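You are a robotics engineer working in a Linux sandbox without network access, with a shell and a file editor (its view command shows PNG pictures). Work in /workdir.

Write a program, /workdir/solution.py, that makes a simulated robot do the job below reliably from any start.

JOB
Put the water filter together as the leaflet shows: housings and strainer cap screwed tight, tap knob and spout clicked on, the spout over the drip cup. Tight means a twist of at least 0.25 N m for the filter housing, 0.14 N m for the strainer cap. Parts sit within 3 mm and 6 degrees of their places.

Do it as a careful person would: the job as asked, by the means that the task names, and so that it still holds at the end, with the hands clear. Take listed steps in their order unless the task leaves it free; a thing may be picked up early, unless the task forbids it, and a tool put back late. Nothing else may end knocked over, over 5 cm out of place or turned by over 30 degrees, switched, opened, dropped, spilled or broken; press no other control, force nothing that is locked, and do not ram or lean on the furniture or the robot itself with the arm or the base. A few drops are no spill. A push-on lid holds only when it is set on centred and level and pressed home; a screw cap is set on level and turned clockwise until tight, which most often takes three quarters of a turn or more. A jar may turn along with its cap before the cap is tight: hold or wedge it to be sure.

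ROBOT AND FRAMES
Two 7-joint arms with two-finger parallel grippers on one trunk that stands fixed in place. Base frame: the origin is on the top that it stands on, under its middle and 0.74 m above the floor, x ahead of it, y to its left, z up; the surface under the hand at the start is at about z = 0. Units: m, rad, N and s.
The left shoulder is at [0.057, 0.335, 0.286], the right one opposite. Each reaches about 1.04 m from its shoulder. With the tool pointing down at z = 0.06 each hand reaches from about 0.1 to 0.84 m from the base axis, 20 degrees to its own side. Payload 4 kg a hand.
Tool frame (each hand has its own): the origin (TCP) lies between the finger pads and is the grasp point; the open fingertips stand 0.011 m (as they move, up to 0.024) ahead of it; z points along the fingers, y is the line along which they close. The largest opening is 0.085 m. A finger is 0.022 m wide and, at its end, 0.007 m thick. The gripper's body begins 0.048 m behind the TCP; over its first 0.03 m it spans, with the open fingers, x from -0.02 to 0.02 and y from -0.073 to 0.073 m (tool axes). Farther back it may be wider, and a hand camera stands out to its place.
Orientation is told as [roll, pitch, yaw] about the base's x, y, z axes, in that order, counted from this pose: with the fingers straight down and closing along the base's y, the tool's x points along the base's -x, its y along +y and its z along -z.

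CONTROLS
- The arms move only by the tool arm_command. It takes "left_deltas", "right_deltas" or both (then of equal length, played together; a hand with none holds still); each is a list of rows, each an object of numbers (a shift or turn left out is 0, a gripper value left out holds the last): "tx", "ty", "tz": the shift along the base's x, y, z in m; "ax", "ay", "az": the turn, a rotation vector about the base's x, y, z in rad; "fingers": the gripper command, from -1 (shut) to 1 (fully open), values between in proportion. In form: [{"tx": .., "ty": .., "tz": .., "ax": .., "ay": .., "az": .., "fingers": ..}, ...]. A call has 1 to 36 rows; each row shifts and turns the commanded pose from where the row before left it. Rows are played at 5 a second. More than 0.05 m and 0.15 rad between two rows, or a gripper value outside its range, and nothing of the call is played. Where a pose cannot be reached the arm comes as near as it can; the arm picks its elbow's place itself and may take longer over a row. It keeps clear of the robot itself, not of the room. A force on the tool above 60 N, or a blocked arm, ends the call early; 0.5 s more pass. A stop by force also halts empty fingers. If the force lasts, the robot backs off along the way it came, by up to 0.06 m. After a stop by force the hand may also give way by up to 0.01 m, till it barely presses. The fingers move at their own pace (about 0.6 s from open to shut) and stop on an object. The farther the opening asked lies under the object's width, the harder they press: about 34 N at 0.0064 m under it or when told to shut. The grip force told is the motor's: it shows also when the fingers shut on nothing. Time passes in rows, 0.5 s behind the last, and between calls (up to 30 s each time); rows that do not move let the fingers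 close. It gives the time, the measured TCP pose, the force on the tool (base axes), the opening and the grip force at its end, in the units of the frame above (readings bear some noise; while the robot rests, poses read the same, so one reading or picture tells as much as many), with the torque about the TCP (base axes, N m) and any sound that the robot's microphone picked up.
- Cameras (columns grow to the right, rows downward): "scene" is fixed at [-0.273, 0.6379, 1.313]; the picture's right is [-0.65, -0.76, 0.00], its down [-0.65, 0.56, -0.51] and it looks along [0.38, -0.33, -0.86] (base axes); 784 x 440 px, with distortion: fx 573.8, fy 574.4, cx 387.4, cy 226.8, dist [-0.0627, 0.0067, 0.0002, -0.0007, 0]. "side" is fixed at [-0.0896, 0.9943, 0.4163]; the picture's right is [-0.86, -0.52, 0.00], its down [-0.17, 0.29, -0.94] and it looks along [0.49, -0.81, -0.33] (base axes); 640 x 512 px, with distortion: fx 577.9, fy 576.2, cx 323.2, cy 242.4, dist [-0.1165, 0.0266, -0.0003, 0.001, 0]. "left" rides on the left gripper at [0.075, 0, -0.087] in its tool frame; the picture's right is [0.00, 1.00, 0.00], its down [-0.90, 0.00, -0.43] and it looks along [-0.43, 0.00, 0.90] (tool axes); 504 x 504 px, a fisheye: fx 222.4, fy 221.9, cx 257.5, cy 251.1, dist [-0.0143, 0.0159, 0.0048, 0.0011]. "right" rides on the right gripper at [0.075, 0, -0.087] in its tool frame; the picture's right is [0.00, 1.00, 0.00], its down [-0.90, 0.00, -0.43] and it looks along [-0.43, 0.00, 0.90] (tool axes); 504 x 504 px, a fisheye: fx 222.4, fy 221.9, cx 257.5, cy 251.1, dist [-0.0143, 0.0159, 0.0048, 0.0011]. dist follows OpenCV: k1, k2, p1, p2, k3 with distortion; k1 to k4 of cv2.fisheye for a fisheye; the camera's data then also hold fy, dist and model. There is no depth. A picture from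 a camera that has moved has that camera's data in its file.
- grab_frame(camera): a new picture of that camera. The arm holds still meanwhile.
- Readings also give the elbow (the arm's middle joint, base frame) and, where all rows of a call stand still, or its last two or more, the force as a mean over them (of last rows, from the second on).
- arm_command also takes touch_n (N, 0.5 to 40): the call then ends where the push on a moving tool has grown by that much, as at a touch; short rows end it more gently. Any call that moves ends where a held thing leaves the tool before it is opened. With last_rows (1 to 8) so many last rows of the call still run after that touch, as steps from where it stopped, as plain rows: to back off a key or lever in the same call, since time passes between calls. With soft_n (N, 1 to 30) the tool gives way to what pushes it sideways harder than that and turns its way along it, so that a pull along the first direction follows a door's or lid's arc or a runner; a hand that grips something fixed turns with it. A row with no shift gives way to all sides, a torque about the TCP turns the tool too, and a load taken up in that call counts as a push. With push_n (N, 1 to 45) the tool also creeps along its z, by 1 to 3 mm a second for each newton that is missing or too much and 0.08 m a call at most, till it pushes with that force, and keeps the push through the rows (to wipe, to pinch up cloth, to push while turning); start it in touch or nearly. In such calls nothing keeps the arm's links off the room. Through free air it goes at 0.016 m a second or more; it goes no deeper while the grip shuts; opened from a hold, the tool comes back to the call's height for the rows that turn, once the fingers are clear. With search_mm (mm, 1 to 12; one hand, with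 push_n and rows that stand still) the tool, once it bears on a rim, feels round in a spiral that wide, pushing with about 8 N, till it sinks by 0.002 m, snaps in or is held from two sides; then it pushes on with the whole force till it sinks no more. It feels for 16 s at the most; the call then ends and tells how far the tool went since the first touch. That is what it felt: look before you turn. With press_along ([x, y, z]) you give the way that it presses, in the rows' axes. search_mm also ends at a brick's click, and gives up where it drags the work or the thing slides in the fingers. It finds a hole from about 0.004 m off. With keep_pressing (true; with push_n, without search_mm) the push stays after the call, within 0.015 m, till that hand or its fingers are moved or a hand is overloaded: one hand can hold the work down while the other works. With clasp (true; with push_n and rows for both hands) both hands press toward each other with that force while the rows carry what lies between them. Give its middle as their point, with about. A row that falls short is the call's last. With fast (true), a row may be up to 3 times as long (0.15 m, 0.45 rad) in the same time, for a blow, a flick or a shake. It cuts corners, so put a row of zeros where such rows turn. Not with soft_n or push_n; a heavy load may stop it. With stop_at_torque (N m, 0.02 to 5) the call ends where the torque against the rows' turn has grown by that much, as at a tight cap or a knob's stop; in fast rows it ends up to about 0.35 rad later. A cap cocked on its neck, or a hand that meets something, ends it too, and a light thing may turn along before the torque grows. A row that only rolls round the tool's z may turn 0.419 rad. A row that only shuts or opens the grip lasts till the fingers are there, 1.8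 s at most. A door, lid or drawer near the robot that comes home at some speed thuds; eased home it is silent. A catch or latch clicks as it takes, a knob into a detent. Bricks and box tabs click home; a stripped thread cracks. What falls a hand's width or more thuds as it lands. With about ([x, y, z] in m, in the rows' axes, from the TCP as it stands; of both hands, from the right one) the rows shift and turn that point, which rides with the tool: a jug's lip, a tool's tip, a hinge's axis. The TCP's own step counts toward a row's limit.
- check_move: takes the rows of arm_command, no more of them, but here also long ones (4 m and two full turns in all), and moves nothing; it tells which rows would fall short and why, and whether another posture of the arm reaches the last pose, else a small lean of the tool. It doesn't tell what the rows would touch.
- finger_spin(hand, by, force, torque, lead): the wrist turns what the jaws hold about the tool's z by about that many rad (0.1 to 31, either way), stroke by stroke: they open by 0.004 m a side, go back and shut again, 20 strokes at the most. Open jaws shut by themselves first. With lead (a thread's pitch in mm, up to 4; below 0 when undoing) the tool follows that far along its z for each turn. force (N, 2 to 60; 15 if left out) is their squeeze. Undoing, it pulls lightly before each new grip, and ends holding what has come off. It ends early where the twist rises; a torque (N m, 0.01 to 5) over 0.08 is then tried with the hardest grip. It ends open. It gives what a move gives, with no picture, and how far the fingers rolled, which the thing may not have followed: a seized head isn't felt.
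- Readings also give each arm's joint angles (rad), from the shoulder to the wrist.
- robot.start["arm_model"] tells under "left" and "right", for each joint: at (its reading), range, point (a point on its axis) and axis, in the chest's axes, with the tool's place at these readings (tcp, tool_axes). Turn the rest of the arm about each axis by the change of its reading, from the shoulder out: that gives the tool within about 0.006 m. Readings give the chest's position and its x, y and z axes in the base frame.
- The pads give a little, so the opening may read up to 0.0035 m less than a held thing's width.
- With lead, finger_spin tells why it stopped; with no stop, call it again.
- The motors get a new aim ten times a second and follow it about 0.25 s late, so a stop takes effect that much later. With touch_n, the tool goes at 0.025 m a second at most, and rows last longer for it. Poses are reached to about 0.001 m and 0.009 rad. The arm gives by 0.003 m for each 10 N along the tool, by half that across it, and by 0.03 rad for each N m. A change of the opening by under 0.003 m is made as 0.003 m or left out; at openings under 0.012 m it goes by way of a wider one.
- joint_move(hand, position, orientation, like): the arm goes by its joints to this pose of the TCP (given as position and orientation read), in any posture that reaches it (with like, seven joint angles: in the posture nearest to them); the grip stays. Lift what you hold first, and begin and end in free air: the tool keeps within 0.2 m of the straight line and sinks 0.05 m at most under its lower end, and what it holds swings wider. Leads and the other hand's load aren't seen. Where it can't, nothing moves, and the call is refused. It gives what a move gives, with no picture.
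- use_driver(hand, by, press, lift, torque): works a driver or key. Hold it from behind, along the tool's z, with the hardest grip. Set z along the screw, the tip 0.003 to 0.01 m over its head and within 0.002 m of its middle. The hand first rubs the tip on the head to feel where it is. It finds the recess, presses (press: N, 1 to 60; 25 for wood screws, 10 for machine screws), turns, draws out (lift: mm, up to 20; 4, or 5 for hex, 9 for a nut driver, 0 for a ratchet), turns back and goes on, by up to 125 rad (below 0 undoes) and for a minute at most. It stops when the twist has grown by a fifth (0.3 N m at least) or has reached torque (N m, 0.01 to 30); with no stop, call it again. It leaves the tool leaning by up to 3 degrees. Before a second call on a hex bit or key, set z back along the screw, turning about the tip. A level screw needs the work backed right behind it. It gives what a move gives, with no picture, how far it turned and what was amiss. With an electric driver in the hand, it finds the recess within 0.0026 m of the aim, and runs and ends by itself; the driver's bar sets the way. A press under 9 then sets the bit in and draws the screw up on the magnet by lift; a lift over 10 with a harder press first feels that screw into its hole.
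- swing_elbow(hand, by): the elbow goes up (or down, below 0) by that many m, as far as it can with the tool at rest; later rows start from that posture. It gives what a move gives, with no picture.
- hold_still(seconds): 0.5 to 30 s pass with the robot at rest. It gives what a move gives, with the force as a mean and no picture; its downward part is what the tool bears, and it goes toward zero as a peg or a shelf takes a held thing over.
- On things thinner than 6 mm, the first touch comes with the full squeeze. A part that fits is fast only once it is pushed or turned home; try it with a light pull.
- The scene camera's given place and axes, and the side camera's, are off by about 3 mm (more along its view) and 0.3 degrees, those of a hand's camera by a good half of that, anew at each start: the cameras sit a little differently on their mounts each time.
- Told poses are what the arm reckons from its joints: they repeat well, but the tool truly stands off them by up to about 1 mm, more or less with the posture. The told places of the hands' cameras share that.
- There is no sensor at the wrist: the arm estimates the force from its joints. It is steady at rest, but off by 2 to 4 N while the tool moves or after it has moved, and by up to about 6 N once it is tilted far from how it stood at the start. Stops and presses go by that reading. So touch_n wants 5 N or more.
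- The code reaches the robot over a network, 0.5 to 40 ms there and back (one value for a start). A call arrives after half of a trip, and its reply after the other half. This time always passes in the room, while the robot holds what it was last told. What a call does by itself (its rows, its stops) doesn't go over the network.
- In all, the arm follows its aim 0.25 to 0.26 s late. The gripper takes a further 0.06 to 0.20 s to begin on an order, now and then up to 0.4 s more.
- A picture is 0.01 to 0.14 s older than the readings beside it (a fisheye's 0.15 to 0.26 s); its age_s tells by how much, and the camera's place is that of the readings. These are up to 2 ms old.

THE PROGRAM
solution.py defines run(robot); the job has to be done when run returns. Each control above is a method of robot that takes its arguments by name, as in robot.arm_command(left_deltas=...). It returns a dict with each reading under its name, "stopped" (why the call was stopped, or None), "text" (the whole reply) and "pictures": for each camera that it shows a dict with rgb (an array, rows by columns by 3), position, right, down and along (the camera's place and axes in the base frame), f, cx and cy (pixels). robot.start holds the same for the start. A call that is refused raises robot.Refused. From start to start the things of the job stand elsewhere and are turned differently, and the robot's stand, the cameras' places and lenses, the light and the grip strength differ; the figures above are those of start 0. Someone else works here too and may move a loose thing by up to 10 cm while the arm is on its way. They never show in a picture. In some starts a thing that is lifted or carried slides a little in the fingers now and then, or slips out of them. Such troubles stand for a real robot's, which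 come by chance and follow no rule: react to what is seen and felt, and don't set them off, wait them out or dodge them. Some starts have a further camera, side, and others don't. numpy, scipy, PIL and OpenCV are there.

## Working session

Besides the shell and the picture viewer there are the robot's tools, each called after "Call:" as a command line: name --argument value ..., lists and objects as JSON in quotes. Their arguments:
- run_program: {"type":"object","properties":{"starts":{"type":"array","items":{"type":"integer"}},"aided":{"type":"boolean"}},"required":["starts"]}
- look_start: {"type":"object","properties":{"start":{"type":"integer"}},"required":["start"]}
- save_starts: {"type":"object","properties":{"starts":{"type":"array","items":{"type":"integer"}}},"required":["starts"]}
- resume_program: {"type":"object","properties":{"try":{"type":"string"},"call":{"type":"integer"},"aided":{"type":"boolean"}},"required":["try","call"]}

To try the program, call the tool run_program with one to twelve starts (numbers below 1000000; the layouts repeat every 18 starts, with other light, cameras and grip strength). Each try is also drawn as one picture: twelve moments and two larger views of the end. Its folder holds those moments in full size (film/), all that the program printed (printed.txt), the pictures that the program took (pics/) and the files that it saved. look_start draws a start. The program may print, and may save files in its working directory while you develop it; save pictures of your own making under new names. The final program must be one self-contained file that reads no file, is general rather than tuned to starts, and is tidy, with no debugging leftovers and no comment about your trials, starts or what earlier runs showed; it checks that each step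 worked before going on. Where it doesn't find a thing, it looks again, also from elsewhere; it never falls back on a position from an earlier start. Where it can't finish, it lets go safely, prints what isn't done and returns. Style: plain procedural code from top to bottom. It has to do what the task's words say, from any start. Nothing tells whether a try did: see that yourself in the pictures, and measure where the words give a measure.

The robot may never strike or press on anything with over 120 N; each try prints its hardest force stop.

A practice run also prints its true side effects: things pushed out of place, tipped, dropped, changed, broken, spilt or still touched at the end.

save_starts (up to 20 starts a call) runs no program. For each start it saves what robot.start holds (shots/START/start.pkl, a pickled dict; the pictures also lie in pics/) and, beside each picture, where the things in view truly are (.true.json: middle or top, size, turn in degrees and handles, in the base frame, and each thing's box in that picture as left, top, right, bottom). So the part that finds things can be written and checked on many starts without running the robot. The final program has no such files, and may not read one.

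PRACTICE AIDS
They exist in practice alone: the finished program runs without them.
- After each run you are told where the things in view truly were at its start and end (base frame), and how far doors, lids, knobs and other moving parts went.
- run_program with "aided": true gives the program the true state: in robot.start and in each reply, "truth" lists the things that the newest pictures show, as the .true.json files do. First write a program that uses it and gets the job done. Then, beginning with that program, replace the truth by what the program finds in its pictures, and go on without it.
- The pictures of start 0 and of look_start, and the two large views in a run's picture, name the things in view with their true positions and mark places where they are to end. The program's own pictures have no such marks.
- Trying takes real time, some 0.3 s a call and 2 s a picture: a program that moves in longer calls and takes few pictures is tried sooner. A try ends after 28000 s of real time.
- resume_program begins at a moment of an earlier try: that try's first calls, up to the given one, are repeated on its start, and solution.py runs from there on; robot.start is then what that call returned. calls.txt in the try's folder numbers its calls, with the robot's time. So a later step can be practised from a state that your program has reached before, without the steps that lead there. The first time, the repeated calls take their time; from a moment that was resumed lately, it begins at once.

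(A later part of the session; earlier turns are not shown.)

```bash
cd /workdir; cat src/e_move.py src/g_plan.py
```

```text
# ---------------------------------------------------------------- moving

PARK = np.array([0, -.25, 0, 1, 0, 1.9, 0])
# Hands and loads travel at this height or above, well clear of any loose part.
HIGH = .15
# The last look at a part is taken from this far back along the fingers.
NEAR = .05


def call(control, **arguments):
    """Works one of the robot's controls, keeps its readings and tells whether it ran to its end."""
    W['now'] = getattr(W['robot'], control)(**arguments)
    return not W['now']['stopped']


def other(hand):
    return HANDS[hand == 'left']


def joints(hand):
    return np.array(W['now'][hand + '_joint angles'])


def width(hand):
    return W['now'][hand + '_gripper_width']


def tool(hand):
    R = Rotation.from_euler('xyz', W['now'][hand + '_orientation']).as_matrix()
    return pose(W['now'][hand + '_position'], R @ DOWN)


def play(hand, rows, **options):
    return all(call('arm_command', **{hand + '_deltas': rows[i:i + 36]}, **options) for i in range(0, len(rows), 36))


def fingers(opening):
    return [{'fingers': float(np.clip(2 * opening / OPEN - 1, -1, 1))}]


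def rows_of(shift, twist, step):
    count = max(1, int(np.ceil(np.linalg.norm(shift) / step)), int(np.ceil(np.linalg.norm(twist) / .141)))
    return [dict(zip(('tx', 'ty', 'tz', 'ax', 'ay', 'az'), (np.r_[shift, twist] / count).tolist()))] * count


def line(hand, T, step=.03, **options):
    here = tool(hand)
    return play(hand, rows_of(T[:3, 3] - here[:3, 3], turn_between(here[:3, :3], T[:3, :3]), step), **options)


def feel(hand, T, step=.005, force=7, near=.002):
    """Goes straight toward the pose until something is touched, and gives how far it stays short."""
    left = apart(tool(hand), T)
    for _ in range(4):
        arrived = line(hand, T, step, touch_n=force)
        before, left = left, apart(tool(hand), T)
        if arrived or left < near or before - left < .001:
            break
    return left


def arm_solids(hand, q):
    T, elbow = forward(hand, q)
    wrist = backed(T, WRIST)[:3, 3]
    return [rod(W['arm'][hand]['shoulder'], elbow, .065), rod(elbow, wrist, .06), rod(wrist, backed(T, -.025)[:3, 3], .1)]


def room(without=None):
    """All that stands still: the trunk, the things, the table, and walls to its right and ahead of it."""
    (_, right), (front, left) = W['table']
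    return (TRUNK + solids_of([thing for thing in W['things'] if thing is not without])
            + [box((0, 0, -.5), (2, 2, .5)), box((0, right - .5, 0), (2, .5, 2)), box((front + .5, 0, 0), (.5, 2, 2)),
               box((0, left + .53, 0), (2, .5, .1))])


def clearance(hand, q, balls, solids):
    centres, radii = robot_balls(hand, q, balls)
    return gap(centres, solids, .085) - radii


def load_balls():
    """Balls, in the tool frame, that cover the part in the hand."""
    held = [dict(kind=thing['kind'], pose=thing['held']) for thing in W['things'] if 'held' in thing]
    return [np.c_[carry(T, np.outer(np.linspace(-1, 1, 6) * max(half[1] - half[0] / 2, 0), Z)), [half[0]] * 6]
            for T, half in solids_of(held)]


def route(hand, goal):
    """The quickest clear way to these joint angles, as a list of joint angles, or None."""
    start, shoulder = joints(hand), W['arm'][hand]['shoulder']
    balls = np.vstack([finger_balls(max(width(hand), 0)), hand_balls(max(width(hand), 0)), *load_balls()])
    tallest = .115 if things_of('leaflet') else .28
    solids = (room(next((thing for thing in W['things'] if 'held' in thing), None))
              + arm_solids(other(hand), joints(other(hand))) + [box((0, 0, 0), (2, 2, tallest))])
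    ends = np.array([start, goal])
    end_poses, end_room = forward(hand, ends)[0], clearance(hand, ends, balls, solids).min(1)
    stops = []
    for q, T in zip(ends, end_poses):
        out = (backed(T, WRIST)[:3, 3] - shoulder) * (1, 1, 0)
        lifts = [up * Z + pull * (.42 * unit(out) - out) for up, pull in ((.07, 0), (.16, 0), (.12, .6), (.26, 1))]
        above, slack = inverse(hand, shifted(np.array([T] * len(lifts)), np.array(lifts)))
        above[:, 6] = q[6]
        stops.append([None, *above[slack > .03]])
    hubs = [None] + [np.r_[pan, lean, 0, 1.5, 0, 1.64 - lean, (start[6] + goal[6]) / 2]
                     for pan, lean in itertools.product((start[0], (start[0] + goal[0]) / 2, goal[0], 0), (.2, -.1))]
    ways = [[q for q in (start, a, hub, b, goal) if q is not None] for a, hub, b in itertools.product(stops[0], hubs, stops[1])]
    known, best, least = {}, None, .012
    for way in sorted(ways, key=lambda way: (np.abs(np.diff(way, axis=0)).max(1) + .3).sum()):
        lack = 0
        for a, b in zip(way, way[1:]):
            key = a.tobytes(), b.tobytes()
            if key not in known and lack < least:
                q = np.linspace(a, b, 4 + int(np.abs(b - a)[:6].max() / .04 + abs(b - a)[6] / .15))
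                wanted = (end_room - .3 * np.abs(end_room) + .2 * apart(forward(hand, q)[0][:, None], end_poses)).min(1)
                known[key] = (np.minimum(wanted, .02) - clearance(hand, q, balls, solids).min(1)).max()
            lack = max(lack, known.get(key, 0))
        if lack <= 0:
            return way[1:]
        if lack < least:
            best, least = way[1:], lack
    return best


def swing(hand, goal):
    """Goes by the joints, in pieces so short that the tool neither sinks nor strays on them."""
    for pieces in range(1, 8):
        q = np.linspace(joints(hand), goal, 8 * pieces + 1)
        path = forward(hand, q)[0]
        parts = np.array([path[i:i + 9, :3, 3] for i in range(0, 8 * pieces, 8)])
        if ((parts[:, ::8, 2].min(1) - parts[:, :, 2].min(1)).max() < .03
                and np.linalg.norm(parts[:, 4] - parts[:, ::8].mean(1), axis=1).max() < .12):
            break
    try:
        return all(call('joint_move', hand=hand, position=T[:3, 3].tolist(), like=like.tolist(),
                        orientation=Rotation.from_matrix(T[:3, :3] @ DOWN).as_euler('xyz').tolist())
                   for T, like in zip(path[8::8], q[8::8]))
    except W['robot'].Refused:
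        return False


def travel_by_joints(hand, goal):
    if np.abs(goal - joints(hand)).max() < .08 and apart(forward(hand, goal)[0], tool(hand)) < .002:
        return True
    way = route(hand, goal)
    return way is not None and all(swing(hand, q) for q in way)


def park(hand):
    return np.abs(joints(hand) - PARK).max() < .2 or travel_by_joints(hand, PARK)


def travel(hand, T):
    """Brings the tool to a pose high over the table, with the other arm out of the way."""
    goal, slack = inverse(hand, T)
    return slack > 0 and park(other(hand)) and travel_by_joints(hand, goal)


def look(hand):
    call('hold_still', seconds=.5)
    return make_view(W['robot'].grab_frame(camera=hand)['pictures'][hand], hand, W['now'])


# ---------------------------------------------------------------- choosing grips

def grips_of(kind):
    """The ways to hold a part: tool poses in its frame, the width between the pads, and how poor each hold is."""
    spec, grips = KINDS[kind], []
    if kind == 'ring':
        for side, roll, pitch, depth in itertools.product((1, -1), np.arange(-3, 4) * .14, (0, .14, -.14), (.003, .0018)):
            T = backed(pose((0, side * .025, 0), spin(X, roll) @ spin(Y, pitch) @ DOWN), tip(.006) - depth)
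            grips.append((T, .007, 2 * abs(roll) + 4 * abs(pitch) + 1.2 * (depth < .002)))
    else:
        balls = np.vstack([finger_balls(spec['opening']), hand_balls(spec['opening'])])
        tilts = np.radians([0] + [way * tilt for tilt in (10, 20, 30, 38, 46, 55, 72, 90) for way in (1, -1)])
        depths = (-.004, .001, .006) if spec['opening'] < .04 else (.005, .011)
        places = [(low, high, across, z) for low, high, across in spec['holds'] for z in np.arange(high - .003, low + .007, -.005)]
        for (low, high, across, place), tilt, depth in itertools.product(places, tilts, depths):
            for yaw in [0] if kind != 'spout' else circle(2 if across < .015 else 4):
                T = backed(pose(place * Z, spin(Z, yaw) @ spin(Y, tilt) @ DOWN), tip(across) - depth)
                x, _, z = carry(np.linalg.inv(T), np.outer(np.arange(low + .0005, high, .001), Z)).T
                contact = .001 * ((np.abs(x) < .0105) & (z < tip(across) - .0005)).sum()
                if contact > .006 and (gap(carry(T, balls[:, :3]), spec['solids']) > balls[:, 3]).all():
                    grips.append((T, across, 2 * max(0, 1 - contact / .018) + .5 * (kind == 'spout') * (yaw < 3 or across > .015)))
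        if kind in ('housing', 'cap', 'knob', 'cup'):
            grips += [(pose(R=spin(X, np.pi)) @ T, across, poor) for T, across, poor in grips if -.9 < T[2, 2] < -.1]
    tools, widths, poor = [np.array(column) for column in zip(*grips)]
    # A long part that the camera sees end on may swing in the fingers unnoticed.
    end_on = np.maximum(0, 1 - np.arccos(np.abs(unit(carry(tools, [CAMERA])[:, 0])[:, 2])) / .35)
    return tools, widths, poor + 2 * end_on * (spec.get('half', 0) > .04)


def turns_of(kind, count=36):
    """The turns that leave a part looking the same."""
    turns = pose(R=spin(Z, circle(1 if kind == 'spout' else count)))
    return np.vstack([turns, pose(R=spin(X, np.pi)) @ turns]) if 'either_way' in KINDS[kind] else turns


def over(T):
    """The pose at the height of travel from which the tool comes to T: down first, then along its fingers."""
    near = backed(T, NEAR)
    return raised(near, np.maximum(0, HIGH - backed(near, -.024)[..., 2, 3]))


def lift_of(kind, T):
    """How far a part at this pose is raised to come to the height of travel."""
    ends = [S[2, 3] - abs(S[2, 2]) * half[1] - np.hypot(*S[2, :2]) * half[0] for S, half in solids_of([dict(kind=kind, pose=T)])]
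    return max(.04, HIGH - min(ends))


def rate(hand, thing, tools, lift, opening=None):
    """How awkward it is to grip or let go of the part with the tool at each of these poses; inf where it cannot be done."""
    spec, flat = KINDS[thing['kind']], tools.reshape(-1, 4, 4)
    shut = opening or (.006 if thing['kind'] == 'ring' else spec['holds'][0][2])
    opening = opening or spec['opening']
    pads = np.vstack([finger_balls(opening), finger_balls(shut)[:4], finger_balls(shut)[13:17]])
    balls = np.vstack([pads, hand_balls(opening)])
    solids = room(thing) + arm_solids(other(hand), PARK)
    index = np.flatnonzero(flat[:, 2, 2] < -.5)
    T = flat[index]
    path = np.array([T, backed(T, .02), backed(T, NEAR), over(T), raised(T, .3 * lift), raised(T, lift)])
    q, slack = inverse(hand, path)
    good = (slack.min(0) > .04) & (np.abs(q - q[0])[..., 4:].max((0, 2)) < 1)
    tight = np.ones((2, len(T)))
    for step in q:
        room_left = clearance(hand, step[good], balls, solids)
        tight[:, good] = np.minimum(tight[:, good], [room_left[:, :len(pads)].min(1), room_left[:, len(pads):].min(1)])
        good &= (tight[0] > (.0003 if thing['kind'] == 'ring' else .0015)) & (tight[1] > .004)
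    cost = .8 * np.arccos(np.clip(-T[:, 2, 2], -1, 1)) + .06 * np.abs(q[0, :, 6])
    for weight, amount, enough in ((1.2, tight[0], .006), (1.5, tight[1], .02), (1, slack.min(0), .3), (.7, np.abs(q[..., 5]).min(0), .45)):
        cost += weight * np.maximum(0, 1 - amount / enough)
    for failed_hand, failed in W['failed']:
        cost += 2 * ((failed_hand == hand) & (apart(T, failed) < .03) & ((T[:, :3, :3] * failed[:3, :3]).sum((1, 2)) > 2.8))
    costs = np.full(len(flat), np.inf)
    costs[index[good]] = cost[good]
    return costs.reshape(tools.shape[:-2])


def rate_site(hand, thing, T, grips):
    """For each grip, the cost and the tool's pose at the best turn of the part, when it is at T."""
    tools = (T @ turns_of(thing['kind']))[None] @ grips[:, None]
    costs = rate(hand, thing, tools, lift_of(thing['kind'], T))
    return costs.min(1), tools[np.arange(len(grips)), costs.argmin(1)]


def free_spots(thing, lying, count):
    """Poses on the bare table in which a part can be put down on its way."""
    spec = KINDS[thing['kind']]
    x, y = np.meshgrid(np.arange(.12, W['table'][1, 0] - .1, .02), np.arange(W['table'][0, 1] + .15, W['table'][1, 1] - .07, .02))
    places = np.stack([x, y, np.full_like(x, .005)], -1).reshape(-1, 3)
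    solids = TRUNK + solids_of([t for t in W['things'] if t is not thing])
    reach = np.abs([np.linalg.norm((places - W['arm'][hand]['shoulder'])[:, :2], axis=1) - .46 for hand in HANDS])
    merit = gap(places, solids, .08) - (.2 * np.maximum(0, reach - .18) + .02 * reach).sum(0)
    stances = pose(spec['radius'] * Z, spin(Z, circle(6)) @ spin(Y, np.pi / 2)) if lying else [pose(spec['half'] * Z)]
    spots = []
    for _ in range(count):
        place = places[merit.argmax()] * (1, 1, 0)
        merit[np.linalg.norm(places - place, axis=1) < .1] = -9
        spots += [shifted(stance, place) for stance in stances]
    return [T for T in spots if gap(core(dict(thing, pose=T)) * (1, 1, 0) + .005 * Z, solids).min() > spec['radius'] + .02]


def plan_move(thing, goal):
    """The cost, hand, tool pose and width for picking a part up, and the spot to put it down on first, if it needs one."""
    grips, widths, poor = grips_of(thing['kind'])
    poor = {hand: poor + .25 * (hand != W['hand']) for hand in HANDS}
    picks = {hand: rate_site(hand, thing, thing['pose'], grips) for hand in HANDS}
    ends = {hand: rate_site(hand, thing, raised(goal, LET_GO.get(thing['kind'], 0)), grips)[0] for hand in HANDS}
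    if thing['kind'] in CLICKS:
        ends = {hand: ends[hand] + 7 * (1 + grips[:, 2, 2]) for hand in HANDS}
    options = [(poor[hand] + picks[hand][0] + ends[hand], hand, None) for hand in HANDS]
    for lying in {'spout': (), 'ring': (False,)}.get(thing['kind'], (False, True)):
        if min(cost.min() for cost, _, _ in options) < 3.5 + 2.5 * lying:
            break
        for spot in free_spots(thing, lying, 3 if lying else 5):
            there = {hand: rate_site(hand, thing, spot, grips)[0] for hand in HANDS}
            onward = min((poor[hand] + there[hand] + ends[hand]).min() for hand in HANDS)
            options += [(poor[hand] + picks[hand][0] + there[hand] + onward + .5, hand, spot) for hand in HANDS]
    cost, hand, spot = min(options, key=lambda option: option[0].min())
    best = cost.argmin()
    return (cost[best], hand, picks[hand][1][best], widths[best], spot) if np.isfinite(cost[best]) else None


def plan_twist(thing, grip, opening, strokes):
    """The hand, first tool pose and length of stroke for turning clockwise over a part on the base, or None."""
    tools, options = thing['pose'] @ pose(R=spin(Z, -circle(72))) @ grip, []
    for hand in HANDS:
        cost = rate(hand, thing, tools, .04, opening)
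        for stroke in strokes:
            worst = np.max([np.roll(cost, -i) for i in range(stroke // 5 + 1)], 0)
            options.append((worst.min() + 200 / stroke + .5 * (hand != W['hand']), hand, tools[worst.argmin()], np.radians(stroke)))
    cost, *plan = min(options, key=lambda option: option[0])
    return plan if np.isfinite(cost) else None
```

```bash
cd /workdir; cat src/h_look.py src/j_job.py
```

```text
# ---------------------------------------------------------------- keeping track of things

# Places and headings of the left hand for looking over the table; the right hand mirrors them.
LOOKOUTS = [[(.35, .15, .33, -1.57), (.24, .08, .33, -2.6), (.5, .1, .35, 0),
             (.48, .38, .35, .3), (.33, .4, .33, 1.57), (.16, .46, .42, 2.9)],
            [(.3, .42, .33, 2.2), (.45, .4, .33, 1), (.42, .25, .33, -.5), (.3, .02, .33, -1.2), (.2, .15, .33, -2.9)]]
# The plainest parts are sought first, so that the others are not mistaken for them.
SEARCH_ORDER = ('carbon cartridge', 'mineral cartridge', 'knob', 'ring', 'spout', 'cap', 'cup',
                'sediment cartridge', 'housing', 'strainer')


def lookouts(hand, tour):
    side = W['arm'][hand]['side']
    return [pose((x, side * y, z), spin(Z, np.pi + side * heading) @ DOWN) for x, y, z, heading in LOOKOUTS[tour]]


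def forget(things):
    W['things'] = [thing for thing in W['things'] if not any(thing is gone for gone in things)]


def loose_parts():
    return [thing for thing in W['things'] if thing['kind'] in SEARCH_ORDER and 'seat' not in thing and 'held' not in thing]


def missing(kind):
    return sum(step[0] == kind for step in STEPS) - len(things_of(kind))


def move_base(T):
    W['base']['pose'] = T
    for thing in W['things']:
        if 'seat' in thing:
            thing['pose'] = T @ thing['seat']


def find_base(scan):
    found = find_large('base', scan, circle(120))
    if found and 'base' not in W:
        W['base'] = found[0]
        W['things'] += found
        calibrate(W['base'], ON_TABLE, scan['views'], scan['screens'])
    elif found:
        move_base(found[0]['pose'])
    return bool(found)


def survey():
    """Finds everything afresh, and goes round a second time from other places if something stays unseen."""
    views = []
    for tour in range(len(LOOKOUTS)):
        for hand in (W['hand'], other(W['hand'])):
            if width(hand) > .02:
                play(hand, fingers(0))
            views += [look(hand) for T in lookouts(hand, tour) if travel(hand, T)]
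            W['hand'] = hand
        if not things_of('leaflet'):
            W['things'] += find_large('leaflet', make_scan(views, (.3, -.5), (.9, .4)), np.arange(-.3, .31, .03))
            W['table'] = find_table(make_scan(views, (-.22, -1), (.86, .86)))
        scan = make_scan(views, W['table'][0] + .025, W['table'][1] - .025)
        if not find_base(scan):
            continue
        forget(things_of('tray'))
        scan['maps'].clear()
        W['things'] += find_large('tray', scan, circle(120)[:60], 2)
        for thing in loose_parts():
            settle(thing, views_near(views, thing['pose'][:3, 3]), screens(thing))
            if thing['match'] < KINDS[thing['kind']]['sure']:
                forget([thing])
        for share in (1, .7):
            for kind in SEARCH_ORDER:
                find_parts(kind, scan, missing(kind), share)
        for ring in things_of('ring'):
            note_rails(ring)
        if not any(missing(kind) for kind in SEARCH_ORDER):
            break


def note_rails(ring):
    """A ring that lies raised on a tray rests on two rails."""
    for tray in things_of('tray'):
        if covers(tray, ring['pose'][:3, 3]) and ring['pose'][2, 3] > .012:
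            forget([rails for rails in things_of('rails') if apart(rails['pose'], ring['pose']) < .04])
            W['things'].append(dict(kind='rails', pose=pose((*ring['pose'][:2, 3], 0), tray['pose'][:3, :3])))


def find_again(thing, hand):
    """Seeks a part that is no longer where it was: nearby first, then all over the table."""
    forget([thing])
    W['gone'].append(thing)
    place, views = thing['pose'][:3, 3], []
    low, high = np.maximum(place[:2] - .17, W['table'][0] + .025), np.minimum(place[:2] + .17, W['table'][1] - .025)
    for T in sorted(lookouts(hand, 0), key=lambda T: apart(T, thing['pose']))[:3]:
        views += [look(hand)] if travel(hand, T) else []
    if len(views) < 2 or not find_parts(thing['kind'], make_scan(views, low, high), 1, 1):
        survey()


def follow_base(view, around):
    """Fits the base to a picture, most closely around one place on it; False if it is not where it was."""
    T = W['base']['pose']
    base = dict(kind='base', pose=pose((*T[:2, 3], 0), spin(Z, np.arctan2(T[1, 0], T[0, 0]))))
    others = screens(W['base'])
    if fit(base, [view], (.01, .01, .0007, .003, .003, .05), others, (7, 5, 3, 2, 2), pose(around)) < .42:
        return in_sight(base, view, others) < .12
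    move_base(base['pose'])
    return True


def find_base_again(hand):
    views = []
    for T in sorted(lookouts(hand, 0), key=lambda T: apart(T, W['base']['pose']))[:4]:
        views += [look(hand)] if travel(hand, T) else []
    centre = W['base']['pose'][:2, 3]
    return find_base(make_scan(views, centre - .35, centre + .35))


def follow_parts(view, target):
    """Fits the loose parts around the target to a picture, and gives the first that is not where it was."""
    for thing in sorted(loose_parts(), key=lambda thing: apart(thing['pose'], target['pose'])):
        others, seen = screens(thing), dict(thing)
        if thing is target or (apart(thing['pose'], target['pose']) < .16 and in_sight(thing, view, others) > .7):
            settle(seen, [view], others, (7, 5, 3, 2, 2))
            share = seen['match'] / KINDS[thing['kind']]['sure']
            if share > (.6 if thing is target else .9):
                thing.update(seen)
                if thing['kind'] == 'ring':
                    note_rails(thing)
            elif share < .3 or thing is target:
                return thing
    return None


def follow_load(thing, hand, view):
    """Fits the held part to a picture, since it may have slid or swung between the pads."""
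    T, ring = tool(hand), thing['kind'] == 'ring'
    pads, others = backed(T, -.015), screens(thing)
    spread = (.002, .001, .002, .1, .05, .05) if ring else (.002, .001, .002, .004, .03, .004)
    options = []
    for angle in (0, .15, -.15, .35, -.35):
        option = dict(thing, pose=pads @ pose(R=spin(X if ring else Y, angle)) @ np.linalg.inv(pads) @ T @ thing['held'])
        options.append((fit(option, [view], spread, others, (7, 5, 3, 2, 2), pads) - .2 * abs(angle), option['pose']))
        if options[0][0] > KINDS[thing['kind']]['sure']:
            break
    best, thing['pose'] = max(options, key=lambda option: option[0])
    if best > .5 * KINDS[thing['kind']]['sure']:
        thing['held'] = np.linalg.inv(T) @ thing['pose']
    thing['pose'] = T @ thing['held']


def calibrate_hand(hand):
    """Turns the hand about its own axis over the base, which shows exactly where its camera sits."""
    T = pose(W['base']['pose'][:3, 3] + .19 * Z, DOWN)
    shoulder = W['arm'][hand]['shoulder']
    out = (T[:3, 3] - shoulder) * (1, 1, 0)
    T = shifted(T, unit(out) * np.clip(np.linalg.norm(out), .25, .6) - out)
    q, views = inverse(hand, T)[0], []
    for roll in np.array([2.1, 0, -2.1]) * np.sign(joints(hand)[6] + 1e-6):
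        if park(other(hand)) and travel_by_joints(hand, np.r_[q[:6], roll]):
            views.append(look(hand))
    base, before = dict(W['base']), dict(W['mount'])
    calibrate(base, (.02, .02, .0003, .005, .005, .1), views, screens(W['base']))
    if len(views) == 3 and match(base, views, screens(W['base'])) > .3:
        W['calibrated'].add(hand)
    else:
        W['mount'] = before


# ---------------------------------------------------------------- handling parts

def holds(hand, thing):
    return width(hand) > thing['across'] - .004


def withdraw(hand):
    """Draws the open hand back along its fingers and up."""
    T = tool(hand)
    feel(hand, backed(T, .02), force=12)
    line(hand, backed(T, NEAR))
    line(hand, over(T))


def approach(thing, hand, T):
    """Brings the open fingers around a part, looking at it on the way; False if it has to be planned anew."""
    grip, start = np.linalg.inv(thing['pose']) @ T, thing['pose']
    if not travel(hand, over(T)):
        W['failed'].append((hand, T))
        return False
    W['hand'] = hand
    play(hand, fingers(KINDS[thing['kind']]['opening']))
    for back in (NEAR, 0)[int(apart(over(T), backed(T, NEAR)) < .04):]:
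        gone = follow_parts(look(hand), thing)
        T = thing['pose'] @ grip
        if gone or thing['pose'][:3, 2] @ start[:3, 2] < .99 or apart(thing['pose'], start) > .015 or rate(hand, thing, T, .04) > 9:
            rise(hand)
            if gone:
                find_again(gone, hand)
            return False
        if back == 0:
            line(hand, backed(T, NEAR), .005)
        if feel(hand, backed(T, back)) > .0025:
            W['failed'].append((hand, T))
            withdraw(hand)
            return False
    return True


def pick(thing, hand, T, across):
    """Grips a part and lifts it to the height of travel."""
    nominal = np.linalg.inv(T) @ thing['pose']
    if not approach(thing, hand, T):
        return False
    thing['across'], T = across, tool(hand)
    play(hand, fingers(across - .01))
    if holds(hand, thing) and width(hand) < across + .004:
        thing['held'] = np.linalg.inv(T) @ thing['pose']
        thing['held'][1, 3] = nominal[1, 3]
        if feel(hand, raised(T, .025), force=12) < .003:
            line(hand, raised(T, lift_of(thing['kind'], thing['pose'])), .02)
            return True
        line(hand, T, .005)
        del thing['held']
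    W['failed'].append((hand, T))
    play(hand, fingers(KINDS[thing['kind']]['opening']))
    withdraw(hand)
    return False


def aim(thing, goal, near):
    """The tool's pose that brings the held part to the goal, turned as little as may be from the pose near."""
    options = goal @ turns_of(thing['kind'], 180) @ np.linalg.inv(thing['held'])
    return options[(options[:, :3, :3] * near[:3, :3]).sum((1, 2)).argmax()]


def on_base(seat):
    """A pose on the base, standing level."""
    T = W['base']['pose'] @ seat
    return pose(T[:3, 3], spin(Z, np.arctan2(T[1, 0], T[0, 0])))


def line_up(thing, hand, goal, seat):
    """Carries the held part to just over its place, and gives the tool's pose for setting it there, or None."""
    drop = LET_GO.get(thing['kind'], 0) if seat is not None else 0
    for _ in range(3):
        goal = raised(on_base(seat), drop) if seat is not None else goal
        (cost,), (T,) = rate_site(hand, thing, goal, np.linalg.inv(thing['held'])[None])
        lift = lift_of(thing['kind'], goal)
        if cost == np.inf or not holds(hand, thing):
            return None
        if not travel(hand, raised(T, lift)):
            W['failed'].append((hand, T))
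            continue
        for height, lower in ((lift, .028), (.028, .012)):
            view = look(hand)
            if not holds(hand, thing):
                return None
            follow_load(thing, hand, view)
            if seat is not None and not follow_base(view, goal[:3, 3]):
                line(hand, raised(T, lift))
                find_base_again(hand)
                break
            goal = raised(on_base(seat), drop) if seat is not None else goal
            before, T = T, aim(thing, goal, T)
            if apart(T, before) > .004 and rate(hand, thing, T, lift) == np.inf:
                line(hand, raised(before, lift))
                break
            line(hand, raised(T, height), .005)
            if lower < .02:
                return T
            if feel(hand, raised(T, lower)) > .003:
                line(hand, raised(T, lift))
                break
    return None


def press(hand, force, **options):
    """Presses straight down, and tells whether a click was heard."""
    play(hand, [{}] * 6, push_n=force, press_along=[0, 0, -1], **options)
    return 'heard' in W['now']


def sink(hand, height):
    """Lowers the tool gently until it bears, at most to this height."""
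    feel(hand, raised(tool(hand), height - tool(hand)[2, 3]), .002, 6, .006)


def set_down(thing, hand, T, seated):
    """Lowers the held part from just over T until it bears, and tells whether it went all the way."""
    kind, height, clicked = thing['kind'], T[2, 3], False
    lowest = height - (.012 if kind == 'ring' else 0 if seated and kind in LET_GO else .004)
    if feel(hand, raised(T, .006), .004) < .002:
        feel(hand, raised(T, lowest - height), .002, 6, height - lowest + .002)
    if seated and kind != 'ring' and tool(hand)[2, 3] > height + .003:
        clicked = press(hand, 9, search_mm=5)
        sink(hand, lowest)
    if tool(hand)[2, 3] > height + .003:
        return False
    if seated and kind in CLICKS:
        return clicked or any(press(hand, force) for force in (24, 32)) or feel(hand, raised(tool(hand), .008), .001, 8) > .004
    return True


def put(thing, hand, goal, seat=None):
    """Sets the held part on the table or on its seat, and lets go; False if it is still held or was lost."""
    for _ in range(3):
        T = line_up(thing, hand, goal, seat)
        if T is None:
            break
        if set_down(thing, hand, T, seat is not None) and holds(hand, thing):
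            thing['pose'] = on_base(seat) if seat is not None else goal
            del thing['held']
            play(hand, fingers(KINDS[thing['kind']]['opening']))
            withdraw(hand)
            return True
        feel(hand, raised(tool(hand), .03), force=15)
        line(hand, raised(T, lift_of(thing['kind'], goal)))
    return False


def rise(hand):
    line(hand, raised(tool(hand), max(0, HIGH + .024 - tool(hand)[2, 3])))


def put_aside(thing, hand):
    """Gets rid of a part that could not be fitted in the grip that it has; if it fell, everything is sought anew."""
    spots = [spot for lying in (False, True) if thing['kind'] != 'spout' for spot in free_spots(thing, lying, 3)]
    if any(holds(hand, thing) and put(thing, hand, spot) for spot in spots + [thing['taken from']]):
        return
    if holds(hand, thing):
        feel(hand, raised(tool(hand), .02 - tool(hand)[2, 3]), force=6)
        play(hand, fingers(KINDS[thing['kind']]['opening']))
        withdraw(hand)
    forget([thing])
    rise(hand)
    survey()


def sits(thing, hand, play_in_height=.0005):
    """Looks whether a part that was let go is on its seat."""
    view, ring = look(hand), thing['kind'] == 'ring'
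    follow_base(view, thing['pose'][:3, 3])
    T = on_base(thing['seat'])
    options = [T] + [raised(T, .008) @ pose(R=spin(Z, yaw) @ spin(X, .27)) for yaw in circle(6) if ring]
    options = [dict(thing, pose=option) for option in options]
    for option in options:
        tilt = .05 if ring else .005
        option['match'] = fit(option, [view], (.002, .002, play_in_height, tilt, tilt, .005), screens(thing))
    seen = max(options, key=lambda option: option['match'])
    return seen['match'] > .35 * KINDS[thing['kind']]['sure'] and apart(seen['pose'], T) < .004 and seen['pose'][2, 2] > .995


def come_over(thing, grip, opening, strokes):
    """Brings an open hand upright over a part on the base, and gives the hand, its pose at the part and its stroke, or None."""
    for _ in range(2):
        plan = plan_twist(thing, grip, opening, strokes)
        if plan is None:
            break
        hand, T, stroke = plan
        if not travel(hand, over(T)):
            W['failed'].append((hand, T))
            continue
        W['hand'] = hand
        play(hand, fingers(opening))
        if not follow_base(look(hand), thing['pose'][:3, 3]):
            find_base_again(hand)
            continue
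        T[:2, 3] = thing['pose'][:2, 3]
        line(hand, over(T), .005)
        return hand, T, stroke
    return None


def press_ring(ring):
    """Pushes down a ring that hangs on its socket, with a fingertip on either side, and again across."""
    plan = come_over(ring, backed(pose(.0025 * Z, DOWN), tip(.049)), .049, [90])
    if plan is None:
        return False
    hand, T, stroke = plan
    for R in (T[:3, :3], spin(Z, -stroke) @ T[:3, :3]):
        line(hand, raised(pose(T[:3, 3], R), .03))
        feel(hand, pose(T[:3, 3], R), .003, 10)
        line(hand, raised(pose(T[:3, 3], R), .03))
    rise(hand)
    return sits(ring, hand)


def screw(thing):
    """Turns a housing or the cap clockwise, stroke by stroke, until its twist shows that it is tight."""
    spec, (pitch, tight), set_on = KINDS[thing['kind']], THREADS[thing['kind']], thing['seat']
    across, depth, turns = 2 * spec['radius'], TURNS * pitch, thing.get('turns', 0)
    grip = backed(pose((spec['half'] - .018 - depth) * Z, DOWN), tip(across))
    plan = come_over(thing, grip, spec['opening'], (160, 125, 90, 60, 40))
    if plan is None:
        return False
    hand, T, stroke = plan
    T, stops, turned = raised(T, depth), 0, 0
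    going = feel(hand, T) < .003
    while going and stops < 2 and turns + turned < TURNS + 1.5:
        line(hand, raised(T, -pitch * min(turned, TURNS - turns)))
        play(hand, fingers(across - (.004 if turns + turned < TURNS + .5 else .01)))
        start, going = tool(hand), abs(width(hand) - across) < .004
        if going:
            free = play(hand, rows_of(-pitch * stroke / 2 / np.pi * Z, -stroke * Z, .01), stop_at_torque=tight)
            gained = -turn_between(start[:3, :3], tool(hand)[:3, :3])[2]
            turned += gained / 2 / np.pi
            stops = 0 if free else 1 if gained > .6 else stops + 1
        play(hand, fingers(spec['opening']))
    withdraw(hand)
    thing.update(turns=min(turns + turned, TURNS), seat=raised(set_on, -pitch * min(turned, TURNS - turns)))
    move_base(W['base']['pose'])
    return stops >= 2 and turns + turned > TURNS - .5 and sits(thing, hand, .003)


def fit_part(kind, seat):
    """Brings a part of this kind to its seat on the base, and gives it, or None."""
    W['failed'], surveys = [], 0
    for _ in range(14):
        plans = [(thing, plan_move(thing, on_base(seat))) for thing in loose_parts() if thing['kind'] == kind]
        plans = [(plan[0], thing, *plan[1:]) for thing, plan in plans if plan]
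        if not plans:
            if surveys == 2:
                break
            surveys += 1
            survey()
            continue
        _, thing, hand, T, across, spot = min(plans, key=lambda plan: plan[0])
        if hand not in W['calibrated']:
            calibrate_hand(hand)
        thing['taken from'] = thing['pose']
        if not pick(thing, hand, T, across):
            continue
        if not put(thing, hand, *([spot] if spot is not None else [on_base(seat), seat])):
            put_aside(thing, hand)
        elif spot is None:
            thing['seat'] = seat
            if kind in CLICKS or sits(thing, hand) or (kind == 'ring' and any(press_ring(thing) for _ in range(2))):
                return thing
            find_again(thing, hand)
    return None


# ---------------------------------------------------------------- the job

def run(robot):
    W.clear()
    W.update(robot=robot, now=robot.start, things=[], gone=[], failed=[], hand='left', calibrated=set(),
             mount={hand: np.eye(4) for hand in HANDS}, table=np.array([(-.1, -.6), (.66, .42)]))
    load_arms(robot.start)
    left = [name for _, name, _ in STEPS]
    try:
        for hand in HANDS:
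            play(hand, fingers(0) + rows_of(max(0, .33 - tool(hand)[2, 3]) * Z, 0 * Z, .03))
        survey()
        for kind, name, seat in STEPS if 'base' in W else ():
            thing = fit_part(kind, seat)
            if thing is None or (kind in THREADS and not any(screw(thing) for _ in range(3))):
                break
            left.remove(name)
    except robot.Refused as refusal:
        print('Stopped:', refusal)
    for hand in HANDS:
        park(hand)
    print('Not fitted: ' + ', '.join(left) if left else 'The water filter is put together.')
```

```bash
cd /workdir; cat dev/z_debug.py dev/off.py dev/build.sh dev/lg.sh dev/ov.py dev/rep.py dev/x_drop.py dev/drops.py
```

```text
# ================================================================ development only
import os, pickle, re, resource, time, traceback
np.set_printoptions(precision=1, suppress=True, linewidth=200)
_START = int(re.search(r'start(\d+)', os.getcwd()).group(1)) if 'start' in os.getcwd() else -1
_LOG = open('log.txt', 'w')
_D = dict(depth=0, truth=[], n=0, looks=[])
_NAME = {'sealing ring': 'ring', 'filter housing': 'housing', 'mesh strainer': 'strainer', 'strainer cap': 'cap', 'tap knob': 'knob',
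         'drip cup': 'cup', 'water filter base': 'base', 'water filter leaflet': 'leaflet'}


def _log(*a):
    _LOG.write('%6.1f %s%s\n' % (W['now']['time'], ' ' * _D['depth'], ' '.join(str(x) for x in a)))
    _LOG.flush()


def _centre(thing):
    T = thing['pose']
    if thing['kind'] == 'base':
        return carry(T, [(0, 0, .029)])[0]
    if thing['kind'] == 'spout':
        return carry(T, [(-.037, 0, .068)])[0]
    return T[:3, 3]


def _err(thing):
    c = _centre(thing)
    same = [t for t in _D['truth'] if _NAME.get(t['name'], t['name']) == thing['kind']]
    tilt = np.degrees(np.arccos(np.clip(abs(thing['pose'][2, 2]), 0, 1)))
    if not same:
        return '%s@%s tilt %.0f' % (thing['kind'][:4], c * 1000, tilt)
    t = min(same, key=lambda t: np.linalg.norm(c - t['centre']))
    s = '%s@%s err %s tilt %.1f/%s' % (thing['kind'][:4], np.round(c * 1000), (c - t['centre']) * 1000, tilt, t['tilt'])
    if thing['kind'] == 'base':
        s += ' yaw %.1f/%s' % (np.degrees(np.arctan2(thing['pose'][1, 0], thing['pose'][0, 0])), t['yaw'])
    return s


def _short(x):
    if isinstance(x, dict) and 'kind' in x:
        return x['kind'][:4]
    if isinstance(x, dict):
        return 'view'
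    if isinstance(x, np.ndarray) and x.shape == (4, 4):
        return '<%s %.0fdeg>' % (np.round(x[:3, 3] * 1000, 1), np.degrees(np.arccos(min(1, abs(x[2, 2])))))
    if isinstance(x, (tuple, list)):
        return '(' + ','.join(_short(y) for y in x[:6]) + ')'
    if isinstance(x, (float, np.floating)):
        return '%.4g' % x
    return str(x)


def _wrap(name, after=None, enter=True):
    inner = globals()[name]

    def outer(*a, **k):
        if enter:
            _log('>' + name, *[_short(x) for x in a])
        _D['depth'] += 1
        t0 = time.process_time()
        try:
            r = inner(*a, **k)
        finally:
            _D['depth'] -= 1
        _log('<' + name, _short(r), after(r, *a) if after else '', '[cpu %.1f]' % (time.process_time() - t0) if time.process_time() - t0 > 1 else '')
        return r
    globals()[name] = outer


_call = call


def call(control, **arguments):
    _D['n'] += 1
    if W['now']['time'] > _ONLY.get('limit', 2000):
        raise TimeoutError('sim time limit')
    try:
        r = _call(control, **arguments)
    except Exception as e:
        _log('#%d' % _D['n'], control, 'REFUSED', e)
        raise
    hand = arguments.get('hand') or ('left' if 'left_deltas' in arguments else 'right')
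    now = W['now']
    if control != 'hold_still':
        rows = arguments.get(hand + '_deltas', [])
        extra = {k: v for k, v in arguments.items() if k not in ('hand', 'position', 'orientation', 'like', hand + '_deltas')}
        tot = np.array([sum(row.get(k, 0) for row in rows) for k in ('tx', 'ty', 'tz', 'ax', 'ay', 'az')]) * (1000, 1000, 1000, 57.3, 57.3, 57.3)
        _log('#%d' % _D['n'], control[:5], hand[0], '%dx%s' % (len(rows), tot) if rows else '', extra or '', '->', np.array(now[hand + '_position']) * 1000,
             'F', np.array(now[hand + '_ft_force']), 'Tz %.2f' % now[hand + '_torque'][2], 'w %.1f' % (1000 * width(hand)),
             'STOP: ' + str(now['stopped']) if now['stopped'] else '', 'HEARD ' + str(now['heard']) if 'heard' in now else '')
    return r


def look(hand):
    call('hold_still', seconds=.5)
    reply = W['robot'].grab_frame(camera=hand)
    _D['n'] += 1
    _D['truth'] = reply.get('truth', [])
    picture = reply['pictures'][hand]
    view = make_view(picture, hand, W['now'])
    view['n'] = len(_D['looks'])
    _log('#%d' % _D['n'], 'LOOK', view['n'], hand[0])
    _D['looks'].append(0)
    state = {k: v for k, v in W.items() if k not in ('robot', 'now')}
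    os.makedirs('looks', exist_ok=True)
    pickle.dump((dict(picture, rgb=cv2.imencode('.png', picture['rgb'], [cv2.IMWRITE_PNG_COMPRESSION, 1])[1]), hand,
                 {k: v for k, v in W['now'].items() if k not in ('truth', 'pictures', 'text')}, state, _D['truth']),
                open('looks/%03d.pkl' % view['n'], 'wb'))
    return view


_fit = fit


def fit(*a, **k):
    _D['match'] = _fit(*a, **k)
    return _D['match']


def _things(r, *a):
    return '\n' + '\n'.join('          %s m%.2f' % (_err(t), t.get('match', 0)) for t in W['things'] if t['kind'] != 'rails') + '\n table %s' % (W['table'].ravel() * 1000)


_wrap('survey', _things)
_wrap('follow_base', lambda r, *a: _err(W['base']) + ' m%.2f' % _D['match'], False)
_wrap('follow_parts', lambda r, view, t: _err(t) + ' m%.2f' % t.get('match', 0), False)
_wrap('follow_load', lambda r, t, *a: _err(t) + ' m%.2f' % _D['match'], False)
_wrap('sits', lambda r, t, *a: _err(t) + ' m%.2f' % _D['match'], False)
_wrap('calibrate_hand', lambda r, h: '%s %s %s' % (h in W['calibrated'], W['mount'][h][:3, 3] * 1000, turn_between(np.eye(3), W['mount'][h][:3, :3]) * 1000))
_wrap('plan_move', None, False)
_wrap('route', None, False)
for _name in ('fit_part', 'pick', 'put', 'put_aside', 'set_down', 'screw', 'find_again', 'find_base_again', 'press_ring'):
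    _wrap(_name)

_run = run


def run(robot):
    if _START in _ONLY:
        _ALL = list(STEPS)
        globals()['missing'] = lambda kind: sum(step[0] == kind for step in _ALL) - len(things_of(kind))
        STEPS[:] = [_ALL[i] for i in _ONLY[_START]]
    try:
        _run(robot)
    except Exception:
        _log(traceback.format_exc())
        print(traceback.format_exc()[-600:])
    print('sim %.0f s, cpu %.0f s, %d MB, %d calls' % (W['now']['time'], time.process_time(), resource.getrusage(resource.RUSAGE_SELF).ru_maxrss / 1024, _D['n']))
import sys,pickle,time; sys.path.insert(0,'/workdir/dev')
from sv import survey as load_survey, truth, save, grid
import glob
for f in sorted(glob.glob('/workdir/src/[a-y]_*.py')): exec(compile(open(f).read(),f,'exec'))
NAME={'sealing ring':'ring','filter housing':'housing','mesh strainer':'strainer','strainer cap':'cap','tap knob':'knob','drip cup':'cup','water filter base':'base','water filter leaflet':'leaflet','cartridge tray':'tray','spout tray':'tray'}
def true_pose(t):
    kind=NAME.get(t['name'],t['name']); c=np.array(t['centre']); y=np.radians(t['yaw'])
    if kind=='base': T=pose((*c[:2],0),spin(Z,y))
    elif kind=='tray': T=pose((*c[:2],0),spin(Z,y+np.pi/2))
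    elif kind=='leaflet': T=pose((*c[:2],0),spin(Z,y+np.pi/2))@pose((-.0965,0,0))
    elif kind=='spout': T=pose((*c[:2],.004),spin(Z,y+np.pi/2))@pose((.040,0,0),spin(Y,-.035))
    elif t['tilt']>60: T=pose(c,spin(Z,y)@spin(Y,np.pi/2))
    else: T=pose(c)
    return dict(kind=kind,pose=T)
def setup(k):
    W.clear(); load_arms(pickle.load(open('/workdir/shots/%d/start.pkl'%k,'rb'))); W['mount']={h:np.eye(4) for h in HANDS}
def views_of(k):
    return [make_view(p,HANDS[i//6],r) for i,(p,r,_) in enumerate(load_survey(k))]
def rgb_of(v,dim=True):
    im=v['image'][...,:3].astype(float); m=1-v['image'][...,3:]/255
    if dim: im=im*(1-.5*m)+m*np.array([60,0,60])
    return np.clip(im,0,255).astype(np.uint8)
def overlay(v,things,zoom=2,at=None,size=60,others=(),dim=True):
    im=rgb_of(v,dim); o=np.zeros(2)
    if at is not None:
        c=project(v,np.array(at,float)); o=np.round(c)-size; im=cv2.warpAffine(im,np.array([[1,0,-o[0]],[0,1,-o[1]]],float),(2*size,2*size))
    im=cv2.resize(im,None,fx=zoom,fy=zoom,interpolation=cv2.INTER_CUBIC)
    for t in things:
        P,out,px,off,cl=edges(t,v,2,others)
        for uv,c in zip((project(v,P)-o+.5)*zoom-.5,cl):
            cv2.circle(im,(int(uv[0]*16),int(uv[1]*16)),16,(255,255,0) if c>.4 else (255,0,255),-1,16,4)
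    return im

def load_look(run,n,restore=True):
    pic,hand,rd,state,tr=pickle.load(open('/workdir/runs/%s/looks/%03d.pkl'%(run,n),'rb'))
    pic['rgb']=cv2.imdecode(pic['rgb'],1)
    if restore: W.clear(); W.update(state); W['now']=rd
    v=make_view(pic,hand,rd); v['truth']=tr; v['now']=rd; v['state']=state; return v
def n_looks(run): return len(glob.glob('/workdir/runs/%s/looks/*.pkl'%run))
#!/bin/bash
# build.sh            -> clean solution.py ;  build.sh '{start:[steps]}' -> with the debug tail
cd /workdir
python - "$@" <<'PY'
import glob,sys
s='\n\n\n'.join(open(f).read().strip('\n') for f in sorted(glob.glob('src/[a-y]_*.py')))+'\n'
if len(sys.argv)>1: s+='\n_ONLY = '+sys.argv[1]+'\n'+open('dev/z_debug.py').read()
open('solution.py','w').write(s); compile(s,'solution.py','exec'); print(s.count('\n'),'lines')
PY
#!/bin/bash
# lg.sh RUN [from] [to] : compact log
grep -v "joint .*Tz [-0-9.]* w [-0-9.]*  $\|<route (\|LOOK" runs/$1/log.txt | awk -v a=${2:-0} -v b=${3:-99999} '/^ *[0-9]+\.[0-9] /{t=$1} t>=a && t<=b' | sed 's/ 1x\[0. 0. 0. 0. 0. 0.\]/ grip/; s/STOP: stopped in row \([0-9]*\) ([a-z]* hand): /STOP\1 /; s/the force on the tool changed.*/touch/; s/the torque grew.*/torque/; s/  */ /g; s/arm_c //' | cut -c1-${W:-190}
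# ov.py RUN:n[:zoom:u:v] ... : crops of looks
__name__='x'; exec(open('/workdir/dev/off.py').read())
ims=[]
for a in sys.argv[1:]:
    a=a.split(':'); v=load_look(a[0],int(a[1])); z,u0,v0=[float(x) for x in a[2:]+['2','257','230'][len(a)-2:]]
    im=rgb_of(v,False); im=cv2.warpAffine(im,np.array([[z,0,200-z*u0],[0,z,200-z*v0]]),(400,400),flags=cv2.INTER_CUBIC); cv2.putText(im,a[0][4:]+':'+a[1],(2,14),0,.5,(255,255,0)); ims.append(im)
save('/workdir/dev/a.png',grid(ims,min(4,len(ims))))
# replays the close looks of runs with the present vision code
__name__='x'; exec(open('/workdir/dev/off.py').read())
import re
np.set_printoptions(precision=1,suppress=True,linewidth=200)
def centre(t): return carry(t['pose'],[(0,0,.029)])[0] if t['kind']=='base' else carry(t['pose'],[(-.037,0,.068)])[0] if t['kind']=='spout' else t['pose'][:3,3]
def err(t,v):
    c=centre(t); s=[u for u in v['truth'] if NAME.get(u['name'],u['name'])==t['kind']]
    if not s: return np.full(3,np.nan),0
    u=min(s,key=lambda u:np.linalg.norm(c-u['centre'])); return (c-u['centre'])*1000,u['tilt']
def tilt(t): return np.degrees(np.arccos(min(1,abs(t['pose'][2,2]))))
for run in sys.argv[1:]:
    ev=[];n=None;cal=None
    for l in open('/workdir/runs/%s/log.txt'%run):
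        m=re.search(r'LOOK (\d+)',l)
        if m: n=int(m.group(1))
        m=re.search(r'<(calibrate_hand|follow_parts|follow_load|follow_base|sits) (.*)',l)
        if m and n<160: ev.append((m.group(1),n,m.group(2)))
    V=[load_look(run,i) for i in range(12)]; load_look(run,12); W['mount']={h:np.eye(4) for h in HANDS}
    calibrate(W['base'],ON_TABLE,V,solids_of(W['things'],['leaflet'])); M=dict(W['mount'])
    print(run,[(M[h][:3,3]*1000,turn_between(np.eye(3),M[h][:3,:3])*1000) for h in HANDS])
    for what,n,txt in ev:
        if what=='calibrate_hand':
            V=[load_look(run,i) for i in (n-2,n-1,n)]; W['mount']=M; h=V[0]['hand']
            calibrate(dict(W['base']),(.02,.02,.0003,.005,.005,.1),V,screens(W['base'])); M=dict(W['mount'])
            print(' cal',h,M[h][:3,3]*1000,turn_between(np.eye(3),M[h][:3,:3])*1000); continue
        v=load_look(run,n); W['mount']=M; h=v['hand']
        if what=='follow_load':
            t=[t for t in W['things'] if 'held' in t][0]; t['pose']=tool(h)@t['held']; e0=err(t,v)[0]; follow_load(t,h,v); e,tt=err(t,v)
            follow_base(v,t['pose'][:3,3]*(1,1,0)); eb=err(W['base'],v)[0]
            print(' %3d'%n,h[0],'load',t['kind'][:4],e,'tilt %.1f/%d'%(tilt(t),tt),'m%.2f'%match(t,[v],screens(t)),'(was',e0,') base',eb,'yaw %.1f'%np.degrees(np.arctan2(*W['base']['pose'][1::-1,0])),'tilt %.1f'%tilt(W['base']),'m%.2f'%match(W['base'],[v],screens(W['base'])),' REL',(e-eb)[:2])
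        if what=='follow_parts':
            t=min(loose_parts(),key=lambda t:np.linalg.norm((t['pose']-backed(tool(h),-.07))[:2,3])); r=follow_parts(v,t); e,tt=err(t,v)
            print(' %3d'%n,h[0],'part',t['kind'][:4],e,'tilt %.1f/%d'%(tilt(t),tt),'m%.2f'%t['match'],'GONE '+r['kind'] if r else '')


# ---- experiment: drop parts, survey, close looks, drag tests
def _true(kind):
    return [t for t in _D['all'].values() if _NAME.get(t['name'], t['name']) == kind]


_look = look


def look(hand):
    v = _look(hand)
    for t in _D['truth']:
        _D.setdefault('all', {})[(t['name'], tuple(np.round(t['centre'], 2)))] = t
    return v


def _run(robot):
    W.clear()
    W.update(robot=robot, now=robot.start, things=[], gone=[], failed=[], hand='left', calibrated=set(),
             mount={hand: np.eye(4) for hand in HANDS}, table=np.array([(-.1, -.6), (.66, .42)]))
    load_arms(robot.start)
    rng = np.random.default_rng(_START)
    for hand in HANDS:
        play(hand, fingers(0) + rows_of(max(0, .33 - tool(hand)[2, 3]) * Z, 0 * Z, .03))
    survey()
    kinds = ['spout', 'cap', 'knob', 'cup', 'strainer', 'ring', ['sediment', 'carbon', 'mineral'][_START % 3] + ' cartridge', 'housing']
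    used = []
    for kind in kinds:
        flip = kind in ('cap', 'knob', 'cup') and rng.random() < .75
        for thing in things_of(kind):
            grips, widths, poor = grips_of(kind)
            if flip:
                poor = poor + 4 * (grips[:, 2, 2] < -.72)
            picks = {h: rate_site(h, thing, thing['pose'], grips) for h in HANDS}
            hand = min(HANDS, key=lambda h: (picks[h][0] + poor).min() + .5 * (h != W['hand']))
            i = (picks[hand][0] + poor).argmin()
            if np.isfinite(picks[hand][0][i]):
                break
        else:
            continue
        if not pick(thing, hand, picks[hand][1][i], widths[i]):
            continue
        for _ in range(300):
            u = rng.random()
            if u < .35:
                p = carry(W['base']['pose'], [rng.uniform((-.17, -.08, 0), (.17, .08, 0))])[0]
            elif u < .55:
                p = carry(things_of('tray')[rng.integers(2)]['pose'], [rng.uniform((-.15, -.12, 0), (.15, .12, 0))])[0]
            else:
                p = rng.uniform((.17, -.55, 0), (.45, W['table'][1, 1] - .15, 0))
            tilt = rng.uniform(.85, 1.02) if flip else rng.uniform(0, .5)
            R = spin(Z, rng.uniform(0, 6.28)) @ spin(Y, tilt * rng.choice([-1, 1])) @ DOWN
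            T = pose(p, R)
            P = T @ thing['held']
            T = raised(T, lift_of(kind, P))
            if flip and P[2, 2] > -.1 and _ < 200:
                continue
            if inverse(hand, T)[1] > .1 and all(np.linalg.norm(p - q) > .09 for q in used) and route(hand, inverse(hand, T)[0]) is not None:
                break
        travel(hand, T)
        used.append(p)
        _log('DROP', kind, _short(tool(hand) @ thing['held']), flip)
        play(hand, fingers(.08))
        forget([thing])
        rise(hand)
    _D['all'] = {}
    _log('AFTER', len(_D['looks']))
    survey()
    _log('CLOSE', len(_D['looks']))
    for t in [t for kind in ('spout', 'cap', 'knob', 'cup') for t in _true(kind)[:1]]:
        _log('TRUE', t)
        c = np.array(t['centre'])
        for _ in range(100):
            hand = HANDS[int(rng.random() < .5 - 2 * c[1])]
            T = pose(c + .02 * Z, spin(Z, rng.uniform(0, 6.28)) @ spin(Y, rng.choice([0, 0, .6, -.6])) @ DOWN)
            if min(inverse(hand, over(T))[1], inverse(hand, backed(T, NEAR))[1]) > .1 and \
                    clearance(hand, inverse(hand, backed(T, NEAR))[0], hand_balls(.05), room()).min() > .01:
                if travel(hand, over(T)):
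                    play(hand, fingers(.05))
                    look(hand)
                    feel(hand, backed(T, NEAR))
                    look(hand)
                    rise(hand)
                    break
# drops.py RUN... : what was held when a loss was noticed, and the true state in the next survey
import sys,re,pickle,glob,numpy as np
for run in sys.argv[1:]:
    L=open('/workdir/runs/%s/log.txt'%run).read().split('\n')
    for i,l in enumerate(L):
        if '>put_aside' in l:
            kind=l.split()[2]
            j=max(k for k in range(i) if '>pick' in L[k])
            stop=[x for x in L[j:i] if 'left the tool' in x]
            seen={}
            for x in L[i:i+70]:
                m=re.search(r'LOOK (\d+)',x)
                if m:
                    for t in pickle.load(open('/workdir/runs/%s/looks/%03d.pkl'%(run,int(m.group(1))),'rb'))[4]:
                        if kind in t['name'] and (kind!='stra' or 'cap' not in t['name']): seen[tuple(t['centre'])]=(t['tilt'],t['yaw'])
                if '<put_aside' in x: break
            print(run,l.split()[0],kind,'picked at',re.search(r'<\[[^>]*>',L[j]).group(0),'| lost',[(s.split()[0],re.search(r'-> \[[^\]]*\]',s).group(0)) for s in stop],'| now',seen)
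```

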